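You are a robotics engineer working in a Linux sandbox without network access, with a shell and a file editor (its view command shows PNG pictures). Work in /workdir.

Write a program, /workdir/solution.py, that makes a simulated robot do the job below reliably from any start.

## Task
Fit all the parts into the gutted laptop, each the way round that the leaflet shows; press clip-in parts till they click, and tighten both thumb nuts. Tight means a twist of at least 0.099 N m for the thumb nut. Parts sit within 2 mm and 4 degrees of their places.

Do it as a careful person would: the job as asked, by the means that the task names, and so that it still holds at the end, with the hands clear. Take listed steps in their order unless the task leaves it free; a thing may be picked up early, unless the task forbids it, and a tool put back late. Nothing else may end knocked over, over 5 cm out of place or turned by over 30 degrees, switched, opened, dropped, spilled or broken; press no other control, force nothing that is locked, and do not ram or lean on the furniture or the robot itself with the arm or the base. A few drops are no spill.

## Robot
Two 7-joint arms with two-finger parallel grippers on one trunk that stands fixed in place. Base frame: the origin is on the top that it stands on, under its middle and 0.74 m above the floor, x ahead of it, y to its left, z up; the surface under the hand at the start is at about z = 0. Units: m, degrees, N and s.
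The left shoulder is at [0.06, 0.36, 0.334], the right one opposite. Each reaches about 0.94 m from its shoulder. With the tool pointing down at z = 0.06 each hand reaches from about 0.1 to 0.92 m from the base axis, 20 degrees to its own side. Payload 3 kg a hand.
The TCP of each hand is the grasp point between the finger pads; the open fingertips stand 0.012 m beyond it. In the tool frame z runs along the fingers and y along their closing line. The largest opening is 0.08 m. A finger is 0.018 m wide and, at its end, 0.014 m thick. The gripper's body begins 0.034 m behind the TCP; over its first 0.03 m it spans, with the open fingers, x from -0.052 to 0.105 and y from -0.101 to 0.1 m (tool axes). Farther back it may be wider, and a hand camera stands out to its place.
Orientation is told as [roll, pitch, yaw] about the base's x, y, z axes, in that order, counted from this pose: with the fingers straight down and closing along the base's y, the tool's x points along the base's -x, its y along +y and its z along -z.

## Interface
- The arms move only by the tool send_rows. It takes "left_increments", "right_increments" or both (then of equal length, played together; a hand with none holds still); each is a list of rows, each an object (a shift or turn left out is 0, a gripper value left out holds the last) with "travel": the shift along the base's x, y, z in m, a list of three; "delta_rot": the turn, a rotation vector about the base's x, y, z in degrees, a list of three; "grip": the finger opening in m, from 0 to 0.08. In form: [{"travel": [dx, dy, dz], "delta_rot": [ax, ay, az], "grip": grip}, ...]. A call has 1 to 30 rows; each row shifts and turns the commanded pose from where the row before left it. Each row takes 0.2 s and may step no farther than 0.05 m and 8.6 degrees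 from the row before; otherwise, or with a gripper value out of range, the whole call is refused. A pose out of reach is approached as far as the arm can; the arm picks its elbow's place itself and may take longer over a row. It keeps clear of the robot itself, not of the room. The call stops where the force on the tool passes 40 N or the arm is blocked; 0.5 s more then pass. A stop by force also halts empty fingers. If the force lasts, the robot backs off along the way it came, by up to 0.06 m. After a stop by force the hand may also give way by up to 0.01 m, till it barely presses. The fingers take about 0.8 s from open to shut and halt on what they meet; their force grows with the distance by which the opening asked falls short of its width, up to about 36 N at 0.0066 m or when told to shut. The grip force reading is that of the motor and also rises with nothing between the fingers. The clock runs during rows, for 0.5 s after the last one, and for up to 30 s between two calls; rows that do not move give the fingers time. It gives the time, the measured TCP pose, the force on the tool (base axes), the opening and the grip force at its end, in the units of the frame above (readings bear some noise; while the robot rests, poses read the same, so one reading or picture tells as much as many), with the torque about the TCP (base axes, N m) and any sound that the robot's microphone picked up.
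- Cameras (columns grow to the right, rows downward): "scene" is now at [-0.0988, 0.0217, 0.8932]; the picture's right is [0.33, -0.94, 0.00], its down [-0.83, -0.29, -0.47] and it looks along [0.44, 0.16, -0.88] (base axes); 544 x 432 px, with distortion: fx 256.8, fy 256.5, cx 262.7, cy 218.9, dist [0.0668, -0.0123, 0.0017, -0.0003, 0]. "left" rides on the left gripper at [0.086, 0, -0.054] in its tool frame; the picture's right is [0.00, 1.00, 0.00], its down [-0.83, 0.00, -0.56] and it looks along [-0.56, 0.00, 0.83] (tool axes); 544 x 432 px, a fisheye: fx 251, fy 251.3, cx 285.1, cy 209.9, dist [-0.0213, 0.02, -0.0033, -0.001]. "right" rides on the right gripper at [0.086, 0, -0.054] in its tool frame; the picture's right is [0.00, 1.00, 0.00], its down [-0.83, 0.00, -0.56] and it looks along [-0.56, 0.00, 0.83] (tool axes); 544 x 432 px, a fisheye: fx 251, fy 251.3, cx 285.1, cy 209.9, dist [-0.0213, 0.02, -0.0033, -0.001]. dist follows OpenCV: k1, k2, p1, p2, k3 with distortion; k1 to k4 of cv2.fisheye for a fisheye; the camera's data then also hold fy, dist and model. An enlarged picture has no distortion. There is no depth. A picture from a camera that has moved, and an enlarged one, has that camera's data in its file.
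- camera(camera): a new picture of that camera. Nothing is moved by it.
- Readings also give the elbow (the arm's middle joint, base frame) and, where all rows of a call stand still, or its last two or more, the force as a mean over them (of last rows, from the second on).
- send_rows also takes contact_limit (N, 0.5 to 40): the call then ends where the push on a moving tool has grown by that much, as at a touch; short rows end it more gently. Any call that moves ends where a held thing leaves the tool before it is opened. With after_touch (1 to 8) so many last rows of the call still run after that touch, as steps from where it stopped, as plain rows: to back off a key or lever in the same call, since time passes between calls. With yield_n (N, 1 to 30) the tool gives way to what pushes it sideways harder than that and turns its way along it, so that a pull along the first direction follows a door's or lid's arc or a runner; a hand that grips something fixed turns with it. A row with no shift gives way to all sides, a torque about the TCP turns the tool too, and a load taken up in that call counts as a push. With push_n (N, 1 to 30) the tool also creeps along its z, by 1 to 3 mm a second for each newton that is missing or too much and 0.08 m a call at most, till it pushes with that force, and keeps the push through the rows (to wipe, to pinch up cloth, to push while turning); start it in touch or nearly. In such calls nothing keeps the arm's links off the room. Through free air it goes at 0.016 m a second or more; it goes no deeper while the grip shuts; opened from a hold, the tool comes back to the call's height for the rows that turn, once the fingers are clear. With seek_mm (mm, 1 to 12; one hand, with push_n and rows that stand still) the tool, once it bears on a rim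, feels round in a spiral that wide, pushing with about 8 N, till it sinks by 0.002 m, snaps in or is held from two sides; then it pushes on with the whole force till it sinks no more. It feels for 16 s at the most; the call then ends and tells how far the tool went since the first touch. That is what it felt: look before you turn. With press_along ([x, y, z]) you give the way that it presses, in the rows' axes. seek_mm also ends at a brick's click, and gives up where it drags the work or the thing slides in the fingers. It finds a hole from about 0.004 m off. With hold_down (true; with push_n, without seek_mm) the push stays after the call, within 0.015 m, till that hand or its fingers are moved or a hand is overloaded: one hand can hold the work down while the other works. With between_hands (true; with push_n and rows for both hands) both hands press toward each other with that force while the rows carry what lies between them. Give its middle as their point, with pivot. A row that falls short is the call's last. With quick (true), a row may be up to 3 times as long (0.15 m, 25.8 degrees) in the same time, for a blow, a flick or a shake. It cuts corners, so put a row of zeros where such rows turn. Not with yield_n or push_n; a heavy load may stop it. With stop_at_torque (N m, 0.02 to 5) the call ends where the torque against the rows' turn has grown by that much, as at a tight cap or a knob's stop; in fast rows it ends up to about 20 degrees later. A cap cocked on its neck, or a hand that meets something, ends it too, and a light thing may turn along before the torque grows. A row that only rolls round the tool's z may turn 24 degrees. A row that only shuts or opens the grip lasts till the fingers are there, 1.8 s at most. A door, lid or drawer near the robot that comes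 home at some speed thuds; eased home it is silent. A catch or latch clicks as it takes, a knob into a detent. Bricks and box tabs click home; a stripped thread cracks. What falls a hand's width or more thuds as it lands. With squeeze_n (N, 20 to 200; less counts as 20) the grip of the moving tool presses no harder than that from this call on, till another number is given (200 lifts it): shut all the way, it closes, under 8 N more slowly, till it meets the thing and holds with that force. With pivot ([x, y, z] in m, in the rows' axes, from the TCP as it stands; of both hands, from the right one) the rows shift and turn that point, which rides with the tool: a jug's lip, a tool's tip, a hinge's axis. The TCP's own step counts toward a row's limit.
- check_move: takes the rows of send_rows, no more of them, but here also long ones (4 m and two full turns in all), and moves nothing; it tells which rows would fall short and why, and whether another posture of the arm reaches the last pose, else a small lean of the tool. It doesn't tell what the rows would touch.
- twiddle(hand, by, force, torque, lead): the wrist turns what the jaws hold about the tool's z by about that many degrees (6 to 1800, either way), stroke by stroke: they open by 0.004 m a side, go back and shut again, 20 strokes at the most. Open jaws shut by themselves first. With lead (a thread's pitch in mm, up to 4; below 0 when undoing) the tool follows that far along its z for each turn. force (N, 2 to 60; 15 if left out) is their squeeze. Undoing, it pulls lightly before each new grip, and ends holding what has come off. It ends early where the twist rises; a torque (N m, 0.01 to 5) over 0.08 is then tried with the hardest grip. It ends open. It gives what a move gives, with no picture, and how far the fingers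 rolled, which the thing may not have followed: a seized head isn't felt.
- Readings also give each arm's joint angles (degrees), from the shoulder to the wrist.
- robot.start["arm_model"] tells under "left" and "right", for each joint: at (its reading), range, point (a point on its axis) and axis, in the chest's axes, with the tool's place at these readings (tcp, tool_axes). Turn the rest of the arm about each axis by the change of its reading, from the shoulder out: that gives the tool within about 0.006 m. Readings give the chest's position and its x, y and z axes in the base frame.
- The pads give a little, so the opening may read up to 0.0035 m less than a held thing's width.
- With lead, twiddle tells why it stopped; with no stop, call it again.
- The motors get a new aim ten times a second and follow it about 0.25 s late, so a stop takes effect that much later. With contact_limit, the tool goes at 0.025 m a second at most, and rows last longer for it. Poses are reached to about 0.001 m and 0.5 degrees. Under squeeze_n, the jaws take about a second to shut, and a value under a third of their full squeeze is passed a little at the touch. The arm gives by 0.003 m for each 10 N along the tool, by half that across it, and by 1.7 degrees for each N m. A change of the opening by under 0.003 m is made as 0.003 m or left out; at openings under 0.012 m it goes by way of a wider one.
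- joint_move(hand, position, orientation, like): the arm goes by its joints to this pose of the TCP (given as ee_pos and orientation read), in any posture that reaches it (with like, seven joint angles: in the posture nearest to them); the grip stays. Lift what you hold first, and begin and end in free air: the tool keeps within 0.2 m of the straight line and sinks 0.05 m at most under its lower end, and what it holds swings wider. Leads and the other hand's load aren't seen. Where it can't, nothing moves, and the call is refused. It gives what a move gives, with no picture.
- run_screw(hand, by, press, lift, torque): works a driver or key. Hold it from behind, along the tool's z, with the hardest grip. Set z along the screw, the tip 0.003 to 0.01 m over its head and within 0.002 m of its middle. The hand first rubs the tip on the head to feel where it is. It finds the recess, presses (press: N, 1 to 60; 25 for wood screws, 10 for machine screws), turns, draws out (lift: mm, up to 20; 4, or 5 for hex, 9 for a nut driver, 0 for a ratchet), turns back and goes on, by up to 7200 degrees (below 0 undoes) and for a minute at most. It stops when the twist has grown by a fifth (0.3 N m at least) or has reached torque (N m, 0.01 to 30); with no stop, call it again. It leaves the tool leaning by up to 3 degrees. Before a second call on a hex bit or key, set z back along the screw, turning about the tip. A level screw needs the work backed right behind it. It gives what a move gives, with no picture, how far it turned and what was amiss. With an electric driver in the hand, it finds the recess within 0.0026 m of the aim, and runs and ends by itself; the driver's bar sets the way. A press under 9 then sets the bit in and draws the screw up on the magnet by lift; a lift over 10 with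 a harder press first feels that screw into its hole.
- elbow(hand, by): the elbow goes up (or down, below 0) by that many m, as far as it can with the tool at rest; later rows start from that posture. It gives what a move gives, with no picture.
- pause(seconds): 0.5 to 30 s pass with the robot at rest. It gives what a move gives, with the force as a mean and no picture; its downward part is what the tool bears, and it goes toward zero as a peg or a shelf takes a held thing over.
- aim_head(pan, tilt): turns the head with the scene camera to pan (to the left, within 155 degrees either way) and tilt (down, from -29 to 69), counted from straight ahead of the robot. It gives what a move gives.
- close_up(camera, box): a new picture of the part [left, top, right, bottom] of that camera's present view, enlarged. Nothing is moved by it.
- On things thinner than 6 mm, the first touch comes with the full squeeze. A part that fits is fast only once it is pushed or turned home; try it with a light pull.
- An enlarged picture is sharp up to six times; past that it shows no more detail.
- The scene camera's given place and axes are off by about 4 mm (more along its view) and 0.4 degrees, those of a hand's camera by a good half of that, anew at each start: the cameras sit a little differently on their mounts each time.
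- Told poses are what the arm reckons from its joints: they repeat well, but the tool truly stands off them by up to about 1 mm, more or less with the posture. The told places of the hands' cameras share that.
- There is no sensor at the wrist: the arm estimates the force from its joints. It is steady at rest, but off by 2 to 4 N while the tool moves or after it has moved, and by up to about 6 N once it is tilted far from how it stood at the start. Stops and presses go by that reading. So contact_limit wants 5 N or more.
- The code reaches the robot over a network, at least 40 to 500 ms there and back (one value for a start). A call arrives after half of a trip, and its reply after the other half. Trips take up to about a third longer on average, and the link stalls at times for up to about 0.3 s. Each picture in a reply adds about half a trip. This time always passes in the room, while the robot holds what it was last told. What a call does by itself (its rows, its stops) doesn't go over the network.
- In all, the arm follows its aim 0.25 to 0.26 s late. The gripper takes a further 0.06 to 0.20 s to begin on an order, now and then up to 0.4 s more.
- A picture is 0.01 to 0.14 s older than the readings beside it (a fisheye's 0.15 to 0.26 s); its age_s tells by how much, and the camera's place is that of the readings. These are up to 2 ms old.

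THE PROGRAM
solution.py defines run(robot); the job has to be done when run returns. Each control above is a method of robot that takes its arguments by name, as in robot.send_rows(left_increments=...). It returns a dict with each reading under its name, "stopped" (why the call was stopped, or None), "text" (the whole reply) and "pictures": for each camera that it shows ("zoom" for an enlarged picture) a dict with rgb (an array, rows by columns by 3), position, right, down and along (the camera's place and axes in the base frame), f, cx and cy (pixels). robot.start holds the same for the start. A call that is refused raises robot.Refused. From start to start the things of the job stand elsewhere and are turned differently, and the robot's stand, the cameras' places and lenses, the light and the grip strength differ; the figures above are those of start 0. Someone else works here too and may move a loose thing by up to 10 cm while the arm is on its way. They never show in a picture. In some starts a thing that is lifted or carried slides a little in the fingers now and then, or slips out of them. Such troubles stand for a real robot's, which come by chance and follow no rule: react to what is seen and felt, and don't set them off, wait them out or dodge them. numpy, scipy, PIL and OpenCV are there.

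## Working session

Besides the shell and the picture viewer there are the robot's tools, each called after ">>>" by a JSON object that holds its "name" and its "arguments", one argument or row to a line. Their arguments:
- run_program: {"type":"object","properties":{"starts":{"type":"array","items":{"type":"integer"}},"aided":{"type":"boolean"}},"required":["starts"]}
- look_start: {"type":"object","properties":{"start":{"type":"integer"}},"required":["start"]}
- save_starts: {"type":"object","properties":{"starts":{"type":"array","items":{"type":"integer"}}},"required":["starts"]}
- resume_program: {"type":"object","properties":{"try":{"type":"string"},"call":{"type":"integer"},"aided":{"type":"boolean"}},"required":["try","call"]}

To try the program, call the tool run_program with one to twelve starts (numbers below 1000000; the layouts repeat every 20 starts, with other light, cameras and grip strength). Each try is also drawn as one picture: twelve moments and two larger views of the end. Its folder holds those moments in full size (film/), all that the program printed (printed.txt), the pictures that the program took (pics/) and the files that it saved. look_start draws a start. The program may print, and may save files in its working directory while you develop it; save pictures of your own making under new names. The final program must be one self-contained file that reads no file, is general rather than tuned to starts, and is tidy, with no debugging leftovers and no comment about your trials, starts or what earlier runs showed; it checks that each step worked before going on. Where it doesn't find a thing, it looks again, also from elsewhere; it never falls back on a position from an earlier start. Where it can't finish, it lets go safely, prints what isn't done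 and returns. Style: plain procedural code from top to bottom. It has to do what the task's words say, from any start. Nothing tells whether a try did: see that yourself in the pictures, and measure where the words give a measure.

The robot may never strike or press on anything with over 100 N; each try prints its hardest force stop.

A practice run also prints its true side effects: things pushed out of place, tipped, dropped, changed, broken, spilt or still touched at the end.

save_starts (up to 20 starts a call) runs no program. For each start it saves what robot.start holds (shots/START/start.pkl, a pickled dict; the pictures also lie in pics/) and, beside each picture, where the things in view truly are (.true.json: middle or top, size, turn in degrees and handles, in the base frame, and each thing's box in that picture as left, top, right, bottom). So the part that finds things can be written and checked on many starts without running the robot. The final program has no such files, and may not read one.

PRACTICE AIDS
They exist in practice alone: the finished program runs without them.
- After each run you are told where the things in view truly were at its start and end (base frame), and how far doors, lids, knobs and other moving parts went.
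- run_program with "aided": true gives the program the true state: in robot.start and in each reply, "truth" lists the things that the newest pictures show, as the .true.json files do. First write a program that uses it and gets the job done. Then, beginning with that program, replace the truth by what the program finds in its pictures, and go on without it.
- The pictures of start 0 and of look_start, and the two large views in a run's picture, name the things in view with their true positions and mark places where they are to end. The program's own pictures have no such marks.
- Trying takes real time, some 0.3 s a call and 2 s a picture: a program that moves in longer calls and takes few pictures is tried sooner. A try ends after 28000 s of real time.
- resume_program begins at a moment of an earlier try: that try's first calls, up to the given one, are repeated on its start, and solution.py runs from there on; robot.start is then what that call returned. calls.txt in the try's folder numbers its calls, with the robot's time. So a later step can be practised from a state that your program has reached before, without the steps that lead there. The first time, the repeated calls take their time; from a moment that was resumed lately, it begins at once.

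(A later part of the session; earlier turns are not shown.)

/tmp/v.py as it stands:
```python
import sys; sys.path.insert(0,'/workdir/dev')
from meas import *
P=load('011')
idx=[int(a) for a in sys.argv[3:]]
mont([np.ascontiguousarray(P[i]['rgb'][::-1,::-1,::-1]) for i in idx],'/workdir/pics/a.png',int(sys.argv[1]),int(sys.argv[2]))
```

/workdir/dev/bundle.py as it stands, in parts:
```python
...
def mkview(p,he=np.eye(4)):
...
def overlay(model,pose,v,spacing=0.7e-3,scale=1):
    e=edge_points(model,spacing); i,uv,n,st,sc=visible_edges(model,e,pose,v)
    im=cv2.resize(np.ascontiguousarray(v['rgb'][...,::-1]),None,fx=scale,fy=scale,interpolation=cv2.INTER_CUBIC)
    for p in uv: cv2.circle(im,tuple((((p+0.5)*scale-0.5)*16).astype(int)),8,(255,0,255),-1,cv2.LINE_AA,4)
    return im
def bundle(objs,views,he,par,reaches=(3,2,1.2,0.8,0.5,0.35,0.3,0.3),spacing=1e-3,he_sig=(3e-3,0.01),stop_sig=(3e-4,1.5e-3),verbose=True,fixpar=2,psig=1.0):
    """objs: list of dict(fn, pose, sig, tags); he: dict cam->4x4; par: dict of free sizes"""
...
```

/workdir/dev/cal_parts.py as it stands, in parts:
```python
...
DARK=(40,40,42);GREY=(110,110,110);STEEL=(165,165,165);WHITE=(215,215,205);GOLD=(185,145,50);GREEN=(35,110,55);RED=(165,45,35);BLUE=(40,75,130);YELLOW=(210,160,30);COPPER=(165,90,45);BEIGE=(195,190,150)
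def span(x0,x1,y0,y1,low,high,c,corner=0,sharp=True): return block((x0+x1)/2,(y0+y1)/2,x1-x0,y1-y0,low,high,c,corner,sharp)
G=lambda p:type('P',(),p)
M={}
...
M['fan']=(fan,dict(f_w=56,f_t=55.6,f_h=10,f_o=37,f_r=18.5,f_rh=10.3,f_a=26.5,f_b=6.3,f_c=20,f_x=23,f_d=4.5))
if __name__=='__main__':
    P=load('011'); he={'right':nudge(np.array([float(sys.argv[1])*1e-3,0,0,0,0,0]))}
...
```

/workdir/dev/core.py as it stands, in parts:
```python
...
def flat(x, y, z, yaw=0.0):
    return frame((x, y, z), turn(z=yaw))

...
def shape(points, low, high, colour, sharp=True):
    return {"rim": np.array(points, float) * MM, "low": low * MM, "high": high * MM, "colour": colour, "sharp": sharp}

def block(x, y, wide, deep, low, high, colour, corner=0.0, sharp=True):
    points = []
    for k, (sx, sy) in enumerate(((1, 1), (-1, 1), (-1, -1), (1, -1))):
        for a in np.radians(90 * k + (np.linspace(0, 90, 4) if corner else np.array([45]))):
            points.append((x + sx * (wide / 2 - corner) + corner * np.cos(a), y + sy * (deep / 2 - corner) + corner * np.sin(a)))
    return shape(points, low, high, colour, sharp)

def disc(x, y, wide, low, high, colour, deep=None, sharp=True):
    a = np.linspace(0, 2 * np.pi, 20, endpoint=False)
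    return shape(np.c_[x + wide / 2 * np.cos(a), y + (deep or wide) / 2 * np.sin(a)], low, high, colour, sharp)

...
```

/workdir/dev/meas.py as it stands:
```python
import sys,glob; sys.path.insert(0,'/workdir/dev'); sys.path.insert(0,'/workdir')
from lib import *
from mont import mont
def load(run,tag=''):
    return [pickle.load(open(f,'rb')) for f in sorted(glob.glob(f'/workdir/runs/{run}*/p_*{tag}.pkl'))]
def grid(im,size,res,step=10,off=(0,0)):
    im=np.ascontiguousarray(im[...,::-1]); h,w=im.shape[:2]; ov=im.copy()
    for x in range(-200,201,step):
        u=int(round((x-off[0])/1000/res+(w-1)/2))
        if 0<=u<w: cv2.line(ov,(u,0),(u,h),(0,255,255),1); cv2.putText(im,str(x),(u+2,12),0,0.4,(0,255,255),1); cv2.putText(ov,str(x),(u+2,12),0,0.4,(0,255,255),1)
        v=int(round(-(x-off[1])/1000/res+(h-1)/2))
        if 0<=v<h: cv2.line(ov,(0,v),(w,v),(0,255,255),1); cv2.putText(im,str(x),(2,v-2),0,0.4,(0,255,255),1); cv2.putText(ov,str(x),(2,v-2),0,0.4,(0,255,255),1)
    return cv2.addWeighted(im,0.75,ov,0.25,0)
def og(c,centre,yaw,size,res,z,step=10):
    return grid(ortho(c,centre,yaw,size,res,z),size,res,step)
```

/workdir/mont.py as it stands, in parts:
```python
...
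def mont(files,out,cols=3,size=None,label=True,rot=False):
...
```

View /workdir/pics/a.png

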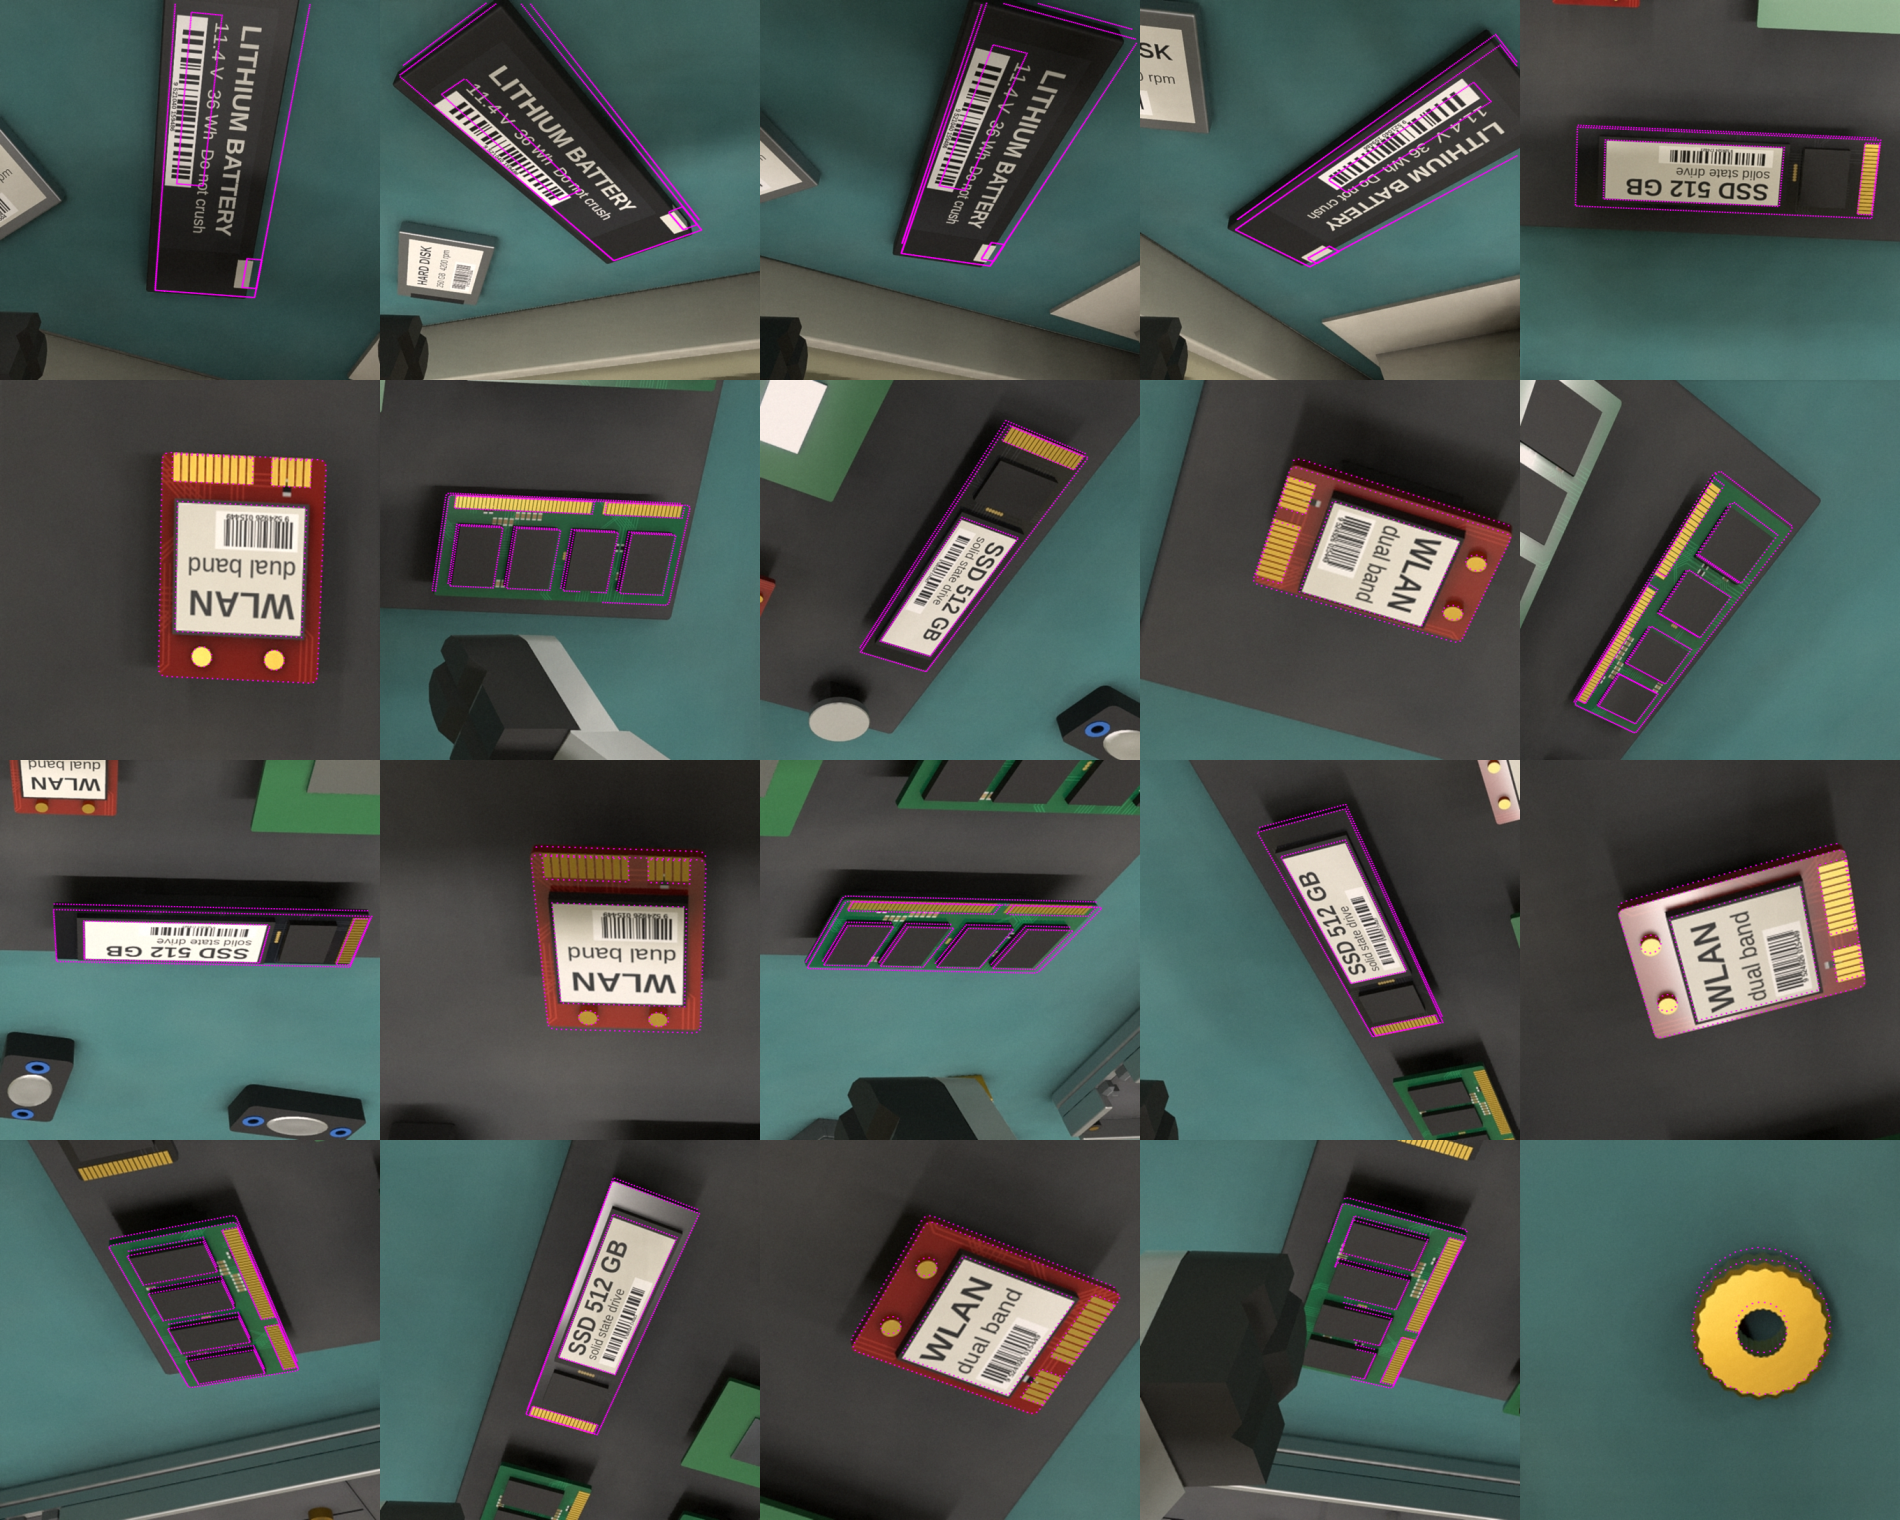

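```bash
cd /workdir/dev; cat > cal_parts3.py <<'E'
from cal_parts import *
P=load('011'); init,he=pickle.load(open('p1.pkl','rb'))
V=[mkview(p,he['right']) for p in P if p['cam']=='right']
for v,k in zip(V,range(999)):
    if v['tag']=='speaker': v['tag']='speakerA' if k<20 else 'speakerB'
    if v['tag']=='ram': v['tag']='ramA' if (k-35)%7==0 else 'ramB'
init['battery']=init['battery']@flat(0,-0.0045,0)
def objs(names,zs=1e-5):
    return [dict(fn=M[n.rstrip('AB')][0],pose=init[n],sig=[2e-3,2e-3,zs,1e-5,1e-5,0.02 if n not in('cell','nut') else 1e-5],tags=[n],spacing=1.5e-3) for n in names]
par={}
for n in M:
    if n!='fan': par.update(M[n][1])
O=objs(list(init))
bundle(O,V,he,par,reaches=(2,1.5,1.2,1,0.8,0.6,0.5,0.4,0.35),fixpar=2,verbose=True,stop_sig=(4e-4,1.5e-3))
for o in O: init[o['tags'][0]]=o['pose']
pickle.dump((init,he,par),open('p2.pkl','wb'))
mont([overlay(M[v['tag'].rstrip('AB')][0](par),init[v['tag']],v) for v in [V[i] for i in (2,3,5,6,11,14,15,18,16,23,22,24,46,48,47,45,49,66,67,68)]][:20],'/workdir/pics/a.png',5,380)
E
time python3 cal_parts3.py
```

```text
reach 2 n 16756 med |r| mm 0.152 inl 0.44
reach 1.5 n 16777 med |r| mm 0.146 inl 0.45
reach 1.2 n 16770 med |r| mm 0.042 inl 0.73
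reach 1 n 16704 med |r| mm 0.035 inl 0.74
reach 0.8 n 16683 med |r| mm 0.033 inl 0.74
reach 0.6 n 16689 med |r| mm 0.03 inl 0.74
reach 0.5 n 16682 med |r| mm 0.027 inl 0.73
reach 0.4 n 16679 med |r| mm 0.025 inl 0.72
reach 0.35 n 16674 med |r| mm 0.025 inl 0.72
['disk'] [644.99  36.32  -0.  ] [  0.    -0.   142.87]
['battery'] [584.26 144.94   0.  ] [-0.    0.   14.84]
['hinge'] [505.18  58.86  -0.  ] [  0.     0.   -14.54]
['jack'] [451.   104.58   0.  ] [0.   0.   8.48]
['port'] [ 4.3158e+02 -1.9911e+02 -1.0000e-02] [-0.    0.   54.02]
['cpu'] [269.94 -29.69  14.  ] [ -0.     0.   -92.64]
['speakerA'] [459.06 -12.23   0.  ] [  0.     0.   -16.98]
['speakerB'] [ 4.2708e+02 -1.1450e+02  1.0000e-02] [  -0.      0.   -104.37]
['ramA'] [329.43  41.89  14.  ] [  0.    -0.   -92.67]
['ramB'] [267.3   44.71  14.  ] [  0.    -0.   -92.64]
['ssd'] [326.91 -56.36  14.  ] [  0.     0.   -92.64]
['wifi'] [267.13 -89.79  14.  ] [ -0.     0.   -92.63]
['cell'] [ 319.56 -128.37   14.  ] [  0.  -0. -93.]
['nut'] [185.21 -55.3    0.  ] [ 0. -0. -0.]
he right [-5.48  1.    0.15] [ 0.19 -0.09 -0.14]
stop rms [0.13 0.15 0.2 ] [0.035 0.014 0.017]
{'d_w': 78.17, 'd_d': 53.5, 'd_h': 8.3, 'd_l0': -21.75, 'd_l1': 34.28, 'd_ly': 21.03, 'd_lh': 8.9, 'd_c1': -32.64, 'd_cy': 18.0, 'b_w': 160.01, 'b_d': 55.56, 'b_h': 8.38, 'b_l0': -64.3, 'b_l1': 14.24, 'b_l2': -22.09, 'b_l3': -9.01, 'b_lh': 8.91, 'b_c0': 54.12, 'b_c1': 72.76, 'b_c2': 19.93, 'b_c3': 28.22, 'h_w': 43.76, 'h_d': 15.65, 'h_h': 10.21, 'j_w': 17.91, 'j_d': 13.81, 'j_h': 10.71, 'j_0': -8.06, 'j_1': -1.94, 'j_y': 7.17, 'j_bh': 11.28, 's_w': 24.14, 's_d': 50.2, 's_h': 9.01, 's_cw': 16.15, 's_cd': 25.68, 's_ch': 9.03, 's_y': 19.05, 's_r': 8.45, 's_rh': 9.56, 's_o': 4.33, 'p_w': 62.25, 'p_d': 28.16, 'p_h': 1.56, 'p_ux': -23.52, 'p_uw': 16.46,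 'p_ud': 14.5, 'p_uh': 9.27, 'p_cx': 10.55, 'p_cw': 8.93, 'p_cd': 17.97, 'p_ch': 7.79, 'p_x0': -3.0, 'p_x1': 25.07, 'p_o': 4.41, 'r_w': 67.92, 'r_d': 30.2, 'r_h': 1.64, 'r_x': -0.07, 'r_p': 16.07, 'r_y': 2.03, 'r_cw': 12.13, 'r_cd': 18.13, 'r_ch': 3.27, 'r_g0': -32.28, 'r_g1': -10.23, 'r_g2': -6.8, 'r_g3': 31.74, 'r_gy': -11.35, 'm_w': 80.37, 'm_d': 22.13, 'm_h': 1.65, 'm_l0': -14.04, 'm_l1': 32.18, 'm_ly': 8.06, 'm_lh': 3.5, 'm_g0': -40.2, 'm_g1': -36.03, 'm_gy': 10.2, 'c_w': 37.66, 'c_h': 1.6, 'c_dw': 18.09, 'c_dd': 11.91, 'c_dh': 2.5, 'c_a': 18.12, 'c_b': 9.99, 'w_w': 22.15, 'w_d': 30.18, 'w_h': 1.68, 'w_y': 0.01, 'w_s': 18.0, 'w_l': 17.07, 'w_l2': 17.08, 'w_lh': 3.5, 'w_ax': 5.01, 'w_ay': 12.04, 'w_ad': 2.71, 'w_ah': 2.94, 'w_g0': -9.06, 'w_g1': -3.75, 'w_g2': -1.35, 'w_g3': 9.48, 'w_gy': -11.36, 'e_w': 20.09, 'e_h': 2.85, 'n_w': 16.23, 'n_h': 8.53, 'n_o': 6.05}
real	0m20.436s
user	0m23.958s
sys	0m0.627s
```

View /workdir/pics/a.png

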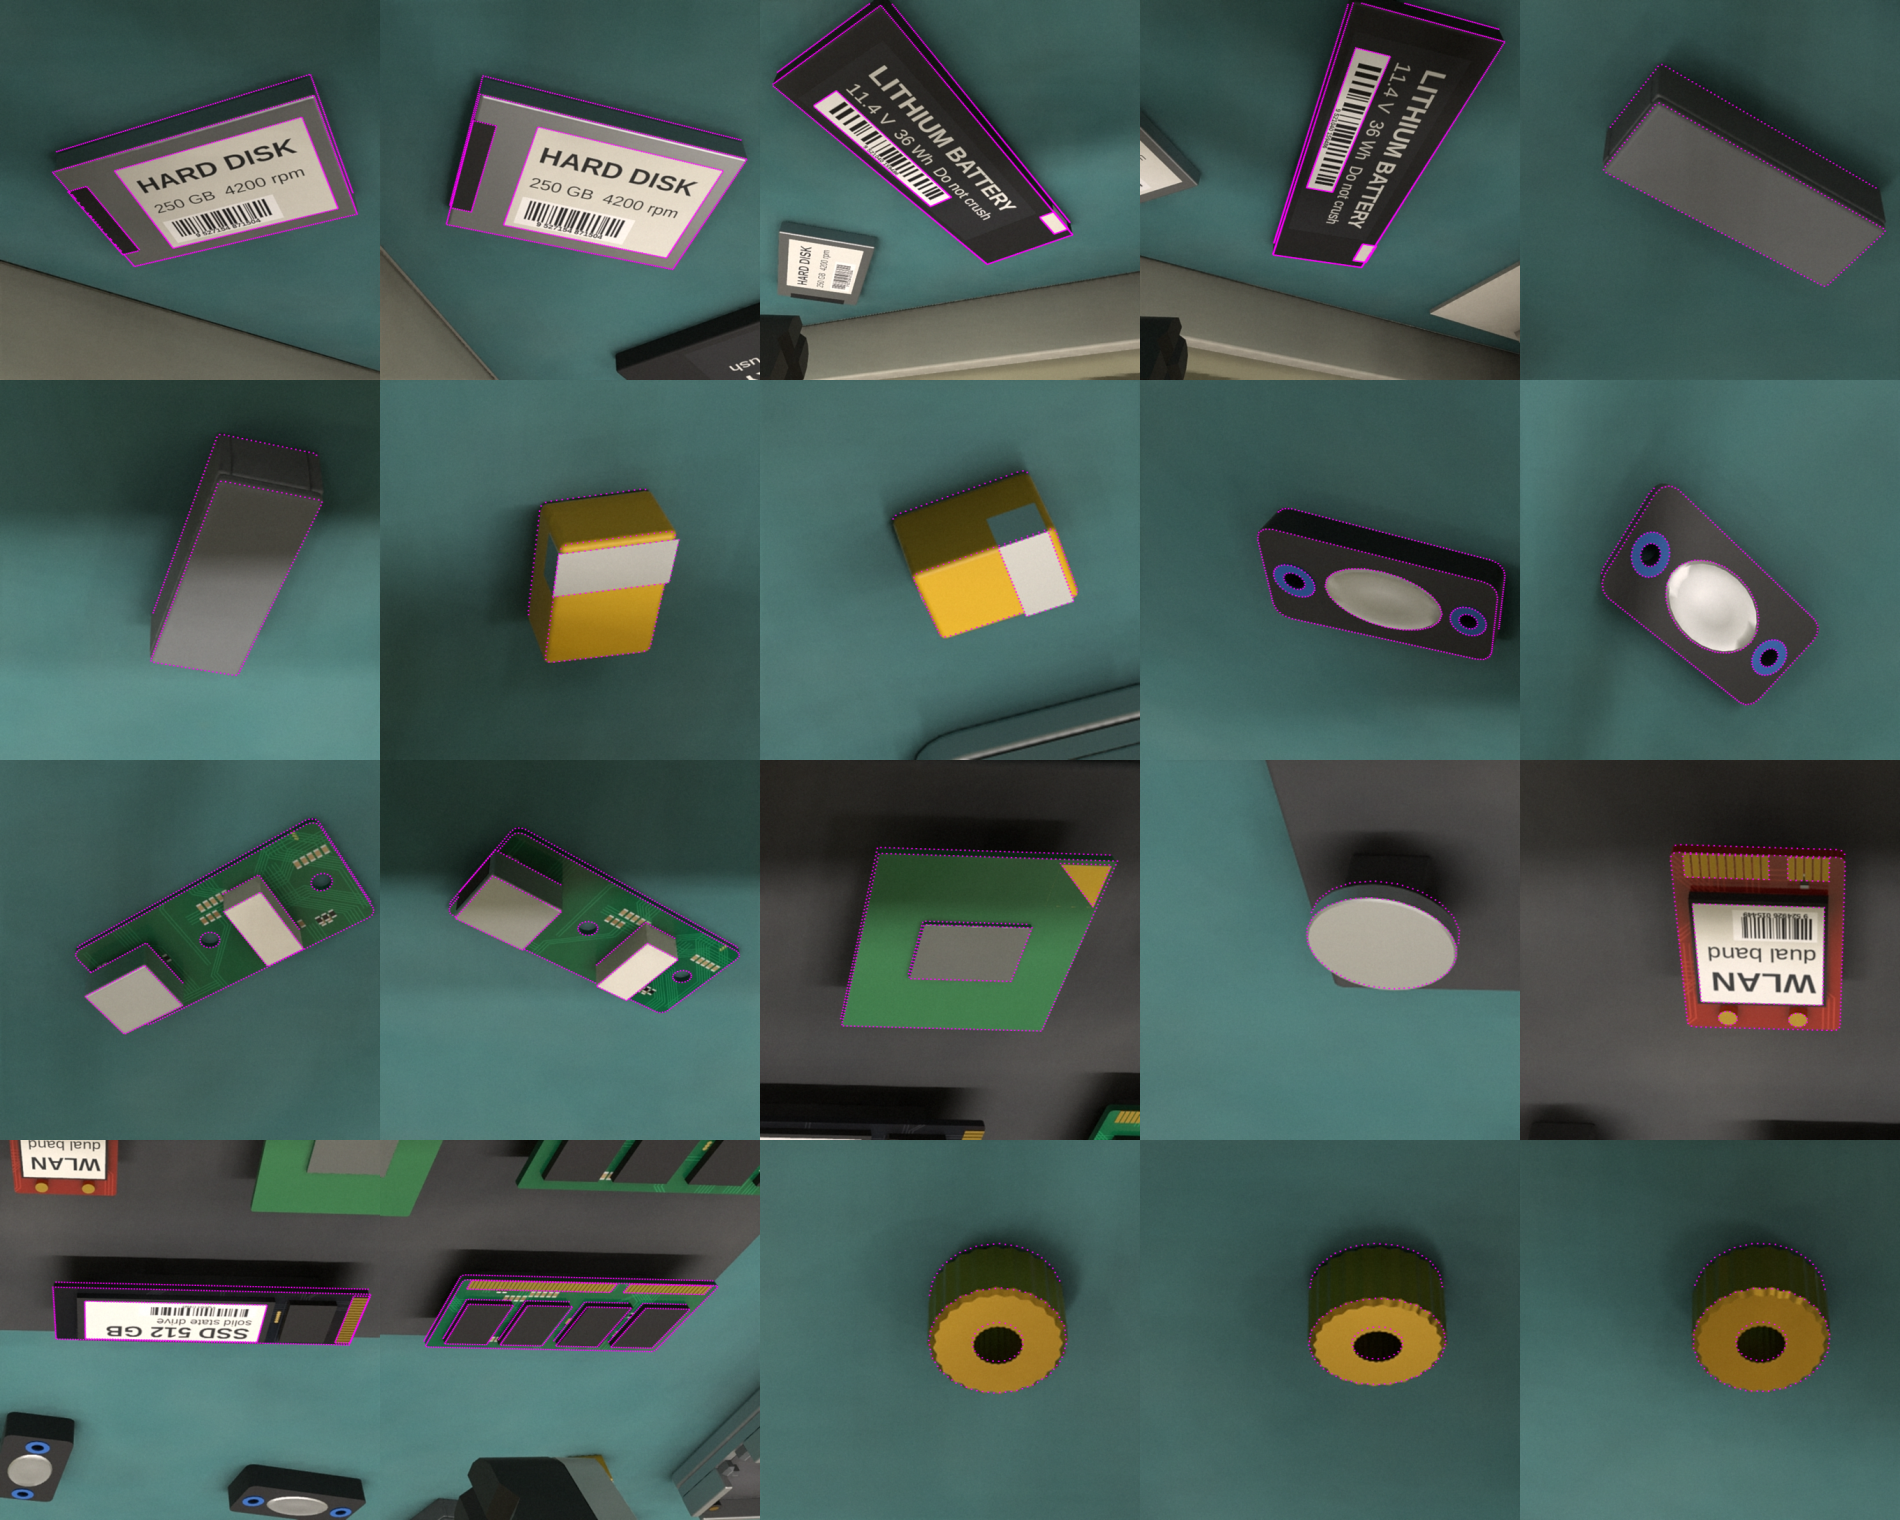

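```bash
cd /workdir; python3 /tmp/v.py 4 480 69 70 71 72 73 74 75 76 77 78 79 80
```

```text
(no output)
```

View /workdir/pics/a.png

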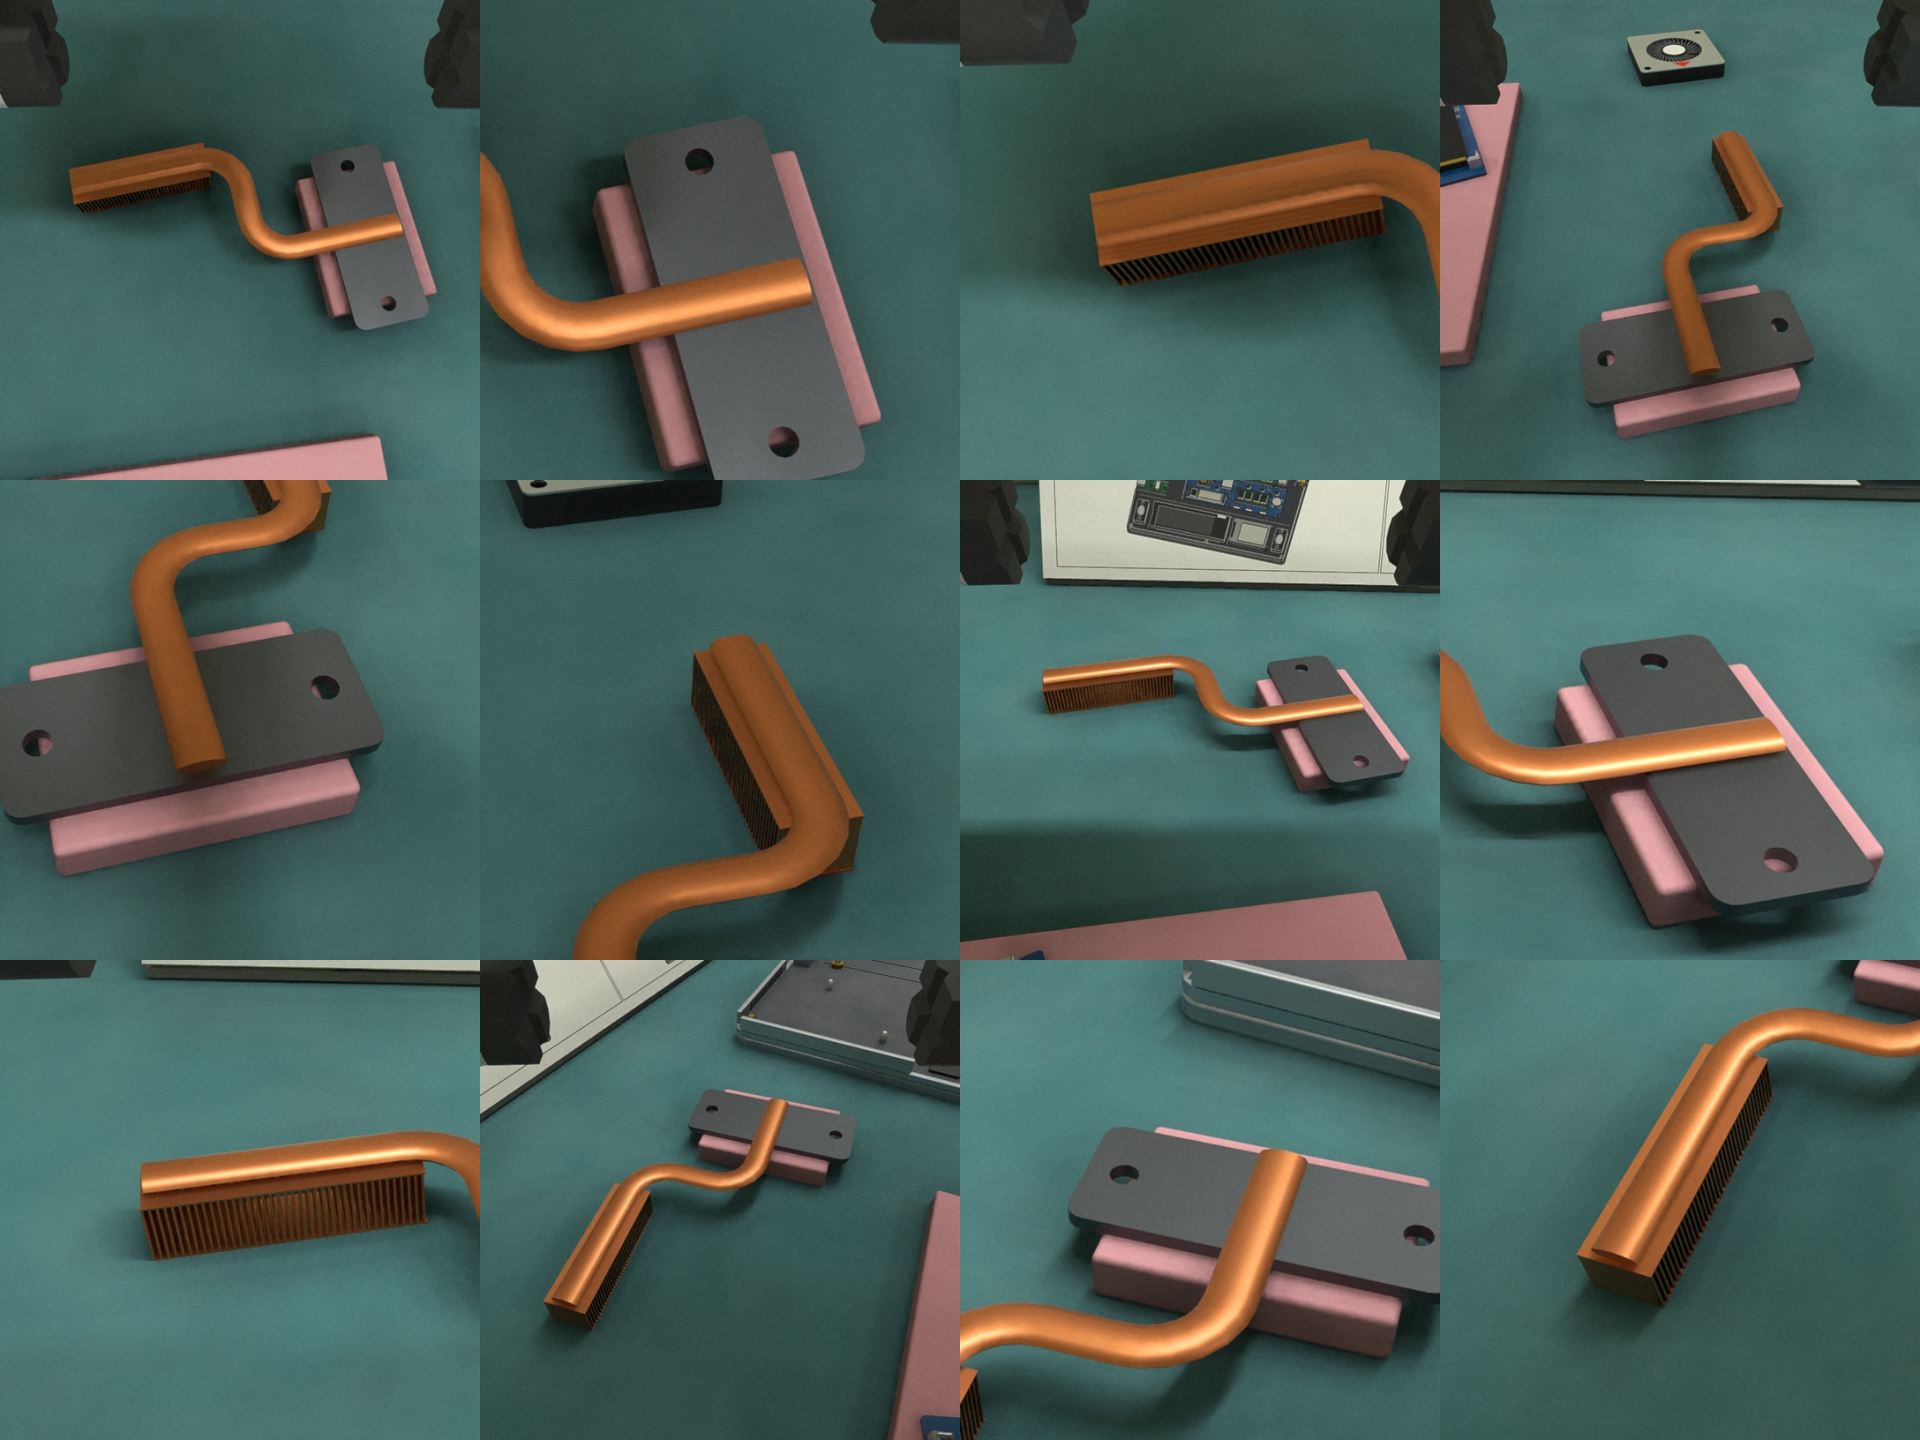

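```bash
cd /workdir/dev; cat > cal_left.py <<'E'
from cal_parts import *
def sink(p):
    g=G(p); 
    return [block(0,0,g.k_w,g.k_d,g.k_l,g.k_h,GREY,4)]+[disc(0,s*g.k_y,g.k_o,g.k_h+.01,g.k_h+.01,DARK) for s in (1,-1)]+[span(g.k_0,g.k_1,g.k_2,g.k_3,0,g.k_fh,COPPER),
       span(-28,15,-5,5,g.k_h+.02,17,COPPER,sharp=False),span(-50,-40,12,34,g.k_h+.02,17,COPPER,sharp=False),span(g.k_0,-60,42,52,g.k_h+.02,17,COPPER,sharp=False),
       shape([(-28,-5),(-28,5),(-40,12),(-50,12),(-43,0)],g.k_h,17,COPPER,False),shape([(-60,52),(-60,42),(-50,34),(-40,34),(-47,47)],g.k_h,17,COPPER,False)]
M['sink']=(sink,dict(k_w=30,k_d=76,k_l=9.5,k_h=12.5,k_y=30,k_o=6,k_0=-115,k_1=-56,k_2=39.5,k_3=54,k_fh=12.5))
def board(p):
    g=G(p); h=g.t; m=[block(0,0,g.W,g.D,0,h,BLUE,2),block(g.can_x,g.can_y,g.can_w,g.can_d,h,g.can_h,STEEL,.7)]
    m+=[disc(s*g.ox,-s*g.oy,4.5,h+.01,h+.01,DARK) for s in (1,-1)]
    m+=[block(g.cx,g.cy,g.cw,g.cw,h,g.ch,BEIGE)]
    for s in (1,-1): m+=[disc(g.cx,g.cy+s*g.sy,g.sd,h,g.sh,GOLD),disc(g.cx,g.cy+s*g.sy,5,g.sh,14.5,STEEL,sharp=False),disc(g.cx,g.cy+s*g.sy,g.td,g.th,g.th,WHITE)]
    for x,y in ((g.r1x,g.r1y),(g.r2x,g.r2y)): m+=[block(x,y,g.rw,g.rd,h,g.rh,DARK),span(x-g.rw/2,x+g.rw/2,y-g.rd/2,y-g.rd/2+g.gs,g.rh+.05,g.rh+.05,GOLD)]
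    m+=[block(g.wx,g.wy,g.ww,g.wd,h,g.rh,DARK),span(g.wx-g.ww/2,g.wx+g.ww/2,g.wy-g.wd/2,g.wy-g.wd/2+g.gs,g.rh+.05,g.rh+.05,GOLD)]
    m+=[block(g.mx,g.my,g.mw,g.md,h,g.rh,DARK),span(g.mx-g.mw/2,g.mx-g.mw/2+g.gs,g.my-g.md/2,g.my+g.md/2,g.rh+.05,g.rh+.05,GOLD)]
    m+=[disc(g.ex,g.ey,g.ed,h,g.eh,DARK),disc(g.ex,g.ey,g.eg,g.eh+.05,g.eh+.05,GOLD)]
    m+=[block(g.ax,g.ay,g.aw,g.ad,h,g.ah,WHITE)]+[block(x,g.by,g.bw,g.ad,h,g.ah,WHITE) for x in (g.b0,g.b1,g.b2)]
    for k,(x,y,w) in enumerate(CH): m+=[block(p[f'q{k}x'],p[f'q{k}y'],p[f'q{k}w'],p[f'q{k}w'],h,g.qh,DARK)]
    return m
CH=[(-95.5,26,7),(-95.5,14,7),(-95.5,2.5,7),(-29,36.5,14),(-13.5,38,9),(-38,-14,8),(22.5,2,7),(52.5,1.5,7),(82.5,1,8)]
def c(x,y):
    a=np.radians(0.55); x,y=(x+0.5)/1.012,(y-2)/1.012; return x*np.cos(a)-y*np.sin(a),x*np.sin(a)+y*np.cos(a)
B=dict(t=1.6,W=208,D=108,can_w=22,can_d=30,can_h=10.5,ox=98,oy=48,cw=34,ch=4.1,sy=30,sd=9.5,sh=6.6,td=3.6,th=17,rw=66,rd=24,rh=4.1,gs=3,ww=20,wd=24,mw=78,md=16,ed=16,eh=4.1,eg=8,aw=34,ad=5,ah=4,bw=14,qh=2.8)
B['can_x'],B['can_y']=c(-20,2);B['cx'],B['cy']=c(-68.3,18.6);B['r1x'],B['r1y']=c(37.5,27.5);B['r2x'],B['r2y']=c(37,-22.5);B['wx'],B['wy']=c(88,29);B['mx'],B['my']=c(-56.5,-37.5);B['ex'],B['ey']=c(88,-21);B['ax'],B['ay']=c(26.5,51.5);B['b0'],B['by']=c(10,-48.5);B['b1']=c(35.5,-48.7)[0];B['b2']=c(65.5,-49)[0]
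for k,(x,y,w) in enumerate(CH): B[f'q{k}x'],B[f'q{k}y']=c(x,y); B[f'q{k}w']=w
M['board']=(board,B)
if __name__=='__main__':
    P=load('011'); he={'left':np.eye(4)}
    V=[mkview(p) for p in P if p['cam']=='left']
    init=dict(sink=flat(.376,.605,0,-77)@flat(.05,-.009,0),fan=flat(.371,.789,0,-166),board=flat(.189,.72,.01,116))
    par={}
    for n in init: par.update(M[n][1])
    O=[dict(fn=M[n][0],pose=init[n],sig=[2e-3,2e-3,1e-5,1e-5,1e-5,0.02],tags=[n],spacing=2e-3) for n in init]
    bundle(O,V,he,par,reaches=(3.5,3,2.5,2,2,1.8,1.5,1.2,1,0.8,0.6,0.5,0.4,0.35),fixpar=3,verbose=True,stop_sig=(4e-4,1.5e-3),psig=1.5)
    for o in O: init[o['tags'][0]]=o['pose']
    pickle.dump((init,he,par),open('p3.pkl','wb'))
    mont([overlay(M[v['tag']][0](par),init[v['tag']],v) for v in [V[i-69] for i in (69,73,77,79,82,83,90,91,92,94,95,96)]],'/workdir/pics/a.png',4,480)
E
time python3 cal_left.py
```

```text
reach 3.5 n 24665 med |r| mm 0.391 inl 0.2
reach 3 n 24769 med |r| mm 0.361 inl 0.23
reach 2.5 n 24766 med |r| mm 0.35 inl 0.24
reach 2 n 24761 med |r| mm 0.093 inl 0.6
reach 2 n 24703 med |r| mm 0.083 inl 0.64
reach 1.8 n 24620 med |r| mm 0.081 inl 0.64
reach 1.5 n 23738 med |r| mm 0.077 inl 0.64
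reach 1.2 n 23773 med |r| mm 0.074 inl 0.65
reach 1 n 23762 med |r| mm 0.072 inl 0.65
reach 0.8 n 23747 med |r| mm 0.069 inl 0.65
reach 0.6 n 23730 med |r| mm 0.067 inl 0.65
reach 0.5 n 23736 med |r| mm 0.065 inl 0.65
reach 0.4 n 23755 med |r| mm 0.063 inl 0.64
reach 0.35 n 23714 med |r| mm 0.064 inl 0.64
['sink'] [378.49 554.45   0.  ] [  0.     0.   -77.28]
['fan'] [370.13 789.06   0.  ] [  -0.      0.   -165.81]
['board'] [187.7  719.25  10.  ] [ -0.     0.   115.84]
he left [ 1.39 -0.33 -2.12] [-0.12  0.06 -0.22]
stop rms [0.27 0.29 0.24] [0.047 0.023 0.024]
{'k_w': 29.73, 'k_d': 75.35, 'k_l': 10.61, 'k_h': 13.55, 'k_y': 29.71, 'k_o': 5.82, 'k_0': -114.56, 'k_1': -57.21, 'k_2': 37.84, 'k_3': 53.85, 'k_fh': 13.12, 'f_w': 55.73, 'f_t': 55.72, 'f_h': 9.79, 'f_o': 37.74, 'f_r': 17.19, 'f_rh': 10.87, 'f_a': 26.97, 'f_b': 6.67, 'f_c': 19.95, 'f_x': 22.82, 'f_d': 4.47, 't': 1.18, 'W': 205.8, 'D': 106.97, 'can_w': 21.42, 'can_d': 29.35, 'can_h': 10.06, 'ox': 96.9, 'oy': 47.54, 'cw': 33.58, 'ch': 4.37, 'sy': 29.72, 'sd': 9.19, 'sh': 7.07, 'td': 2.94, 'th': 16.45, 'rw': 64.75, 'rd': 23.37, 'rh': 4.43, 'gs': 2.17, 'ww': 19.7, 'wd': 23.35, 'mw': 76.7, 'md': 15.73, 'ed': 15.87, 'eh': 4.42, 'eg': 8.05, 'aw': 33.86, 'ad': 5.1, 'ah': 2.45, 'bw': 14.04, 'qh': 1.39, 'can_x': -18.73, 'can_y': -0.04, 'cx': -67.26, 'cy': 15.83, 'r1x': 37.62, 'r1y': 25.93, 'r2x': 37.59, 'r2y': -23.6, 'wx': 88.03, 'wy': 27.9, 'mx': -55.28, 'my': -39.61, 'ex': 88.14, 'ey': -21.78, 'ax': 26.83, 'ay': 49.97, 'b0': 10.92, 'by': -50.05, 'b1': 36.65, 'b2': 66.36, 'q0x': -95.44, 'q0y': 23.26, 'q0w': 7.32, 'q1x': -95.32, 'q1y': 11.34, 'q1w': 7.32, 'q2x': -95.48, 'q2y': -0.45, 'q2w': 7.26, 'q3x': -28.54, 'q3y': 34.52, 'q3w': 14.55, 'q4x': -13.24, 'q4y': 36.05, 'q4w': 9.52, 'q5x': -37.46, 'q5y': -15.87, 'q5w': 8.4,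 'q6x': 23.28, 'q6y': 0.43, 'q6w': 7.41, 'q7x': 53.26, 'q7y': 0.45, 'q7w': 7.59, 'q8x': 83.15, 'q8y': -0.02, 'q8w': 8.66}
real	0m18.187s
user	0m21.972s
sys	0m0.563s
```

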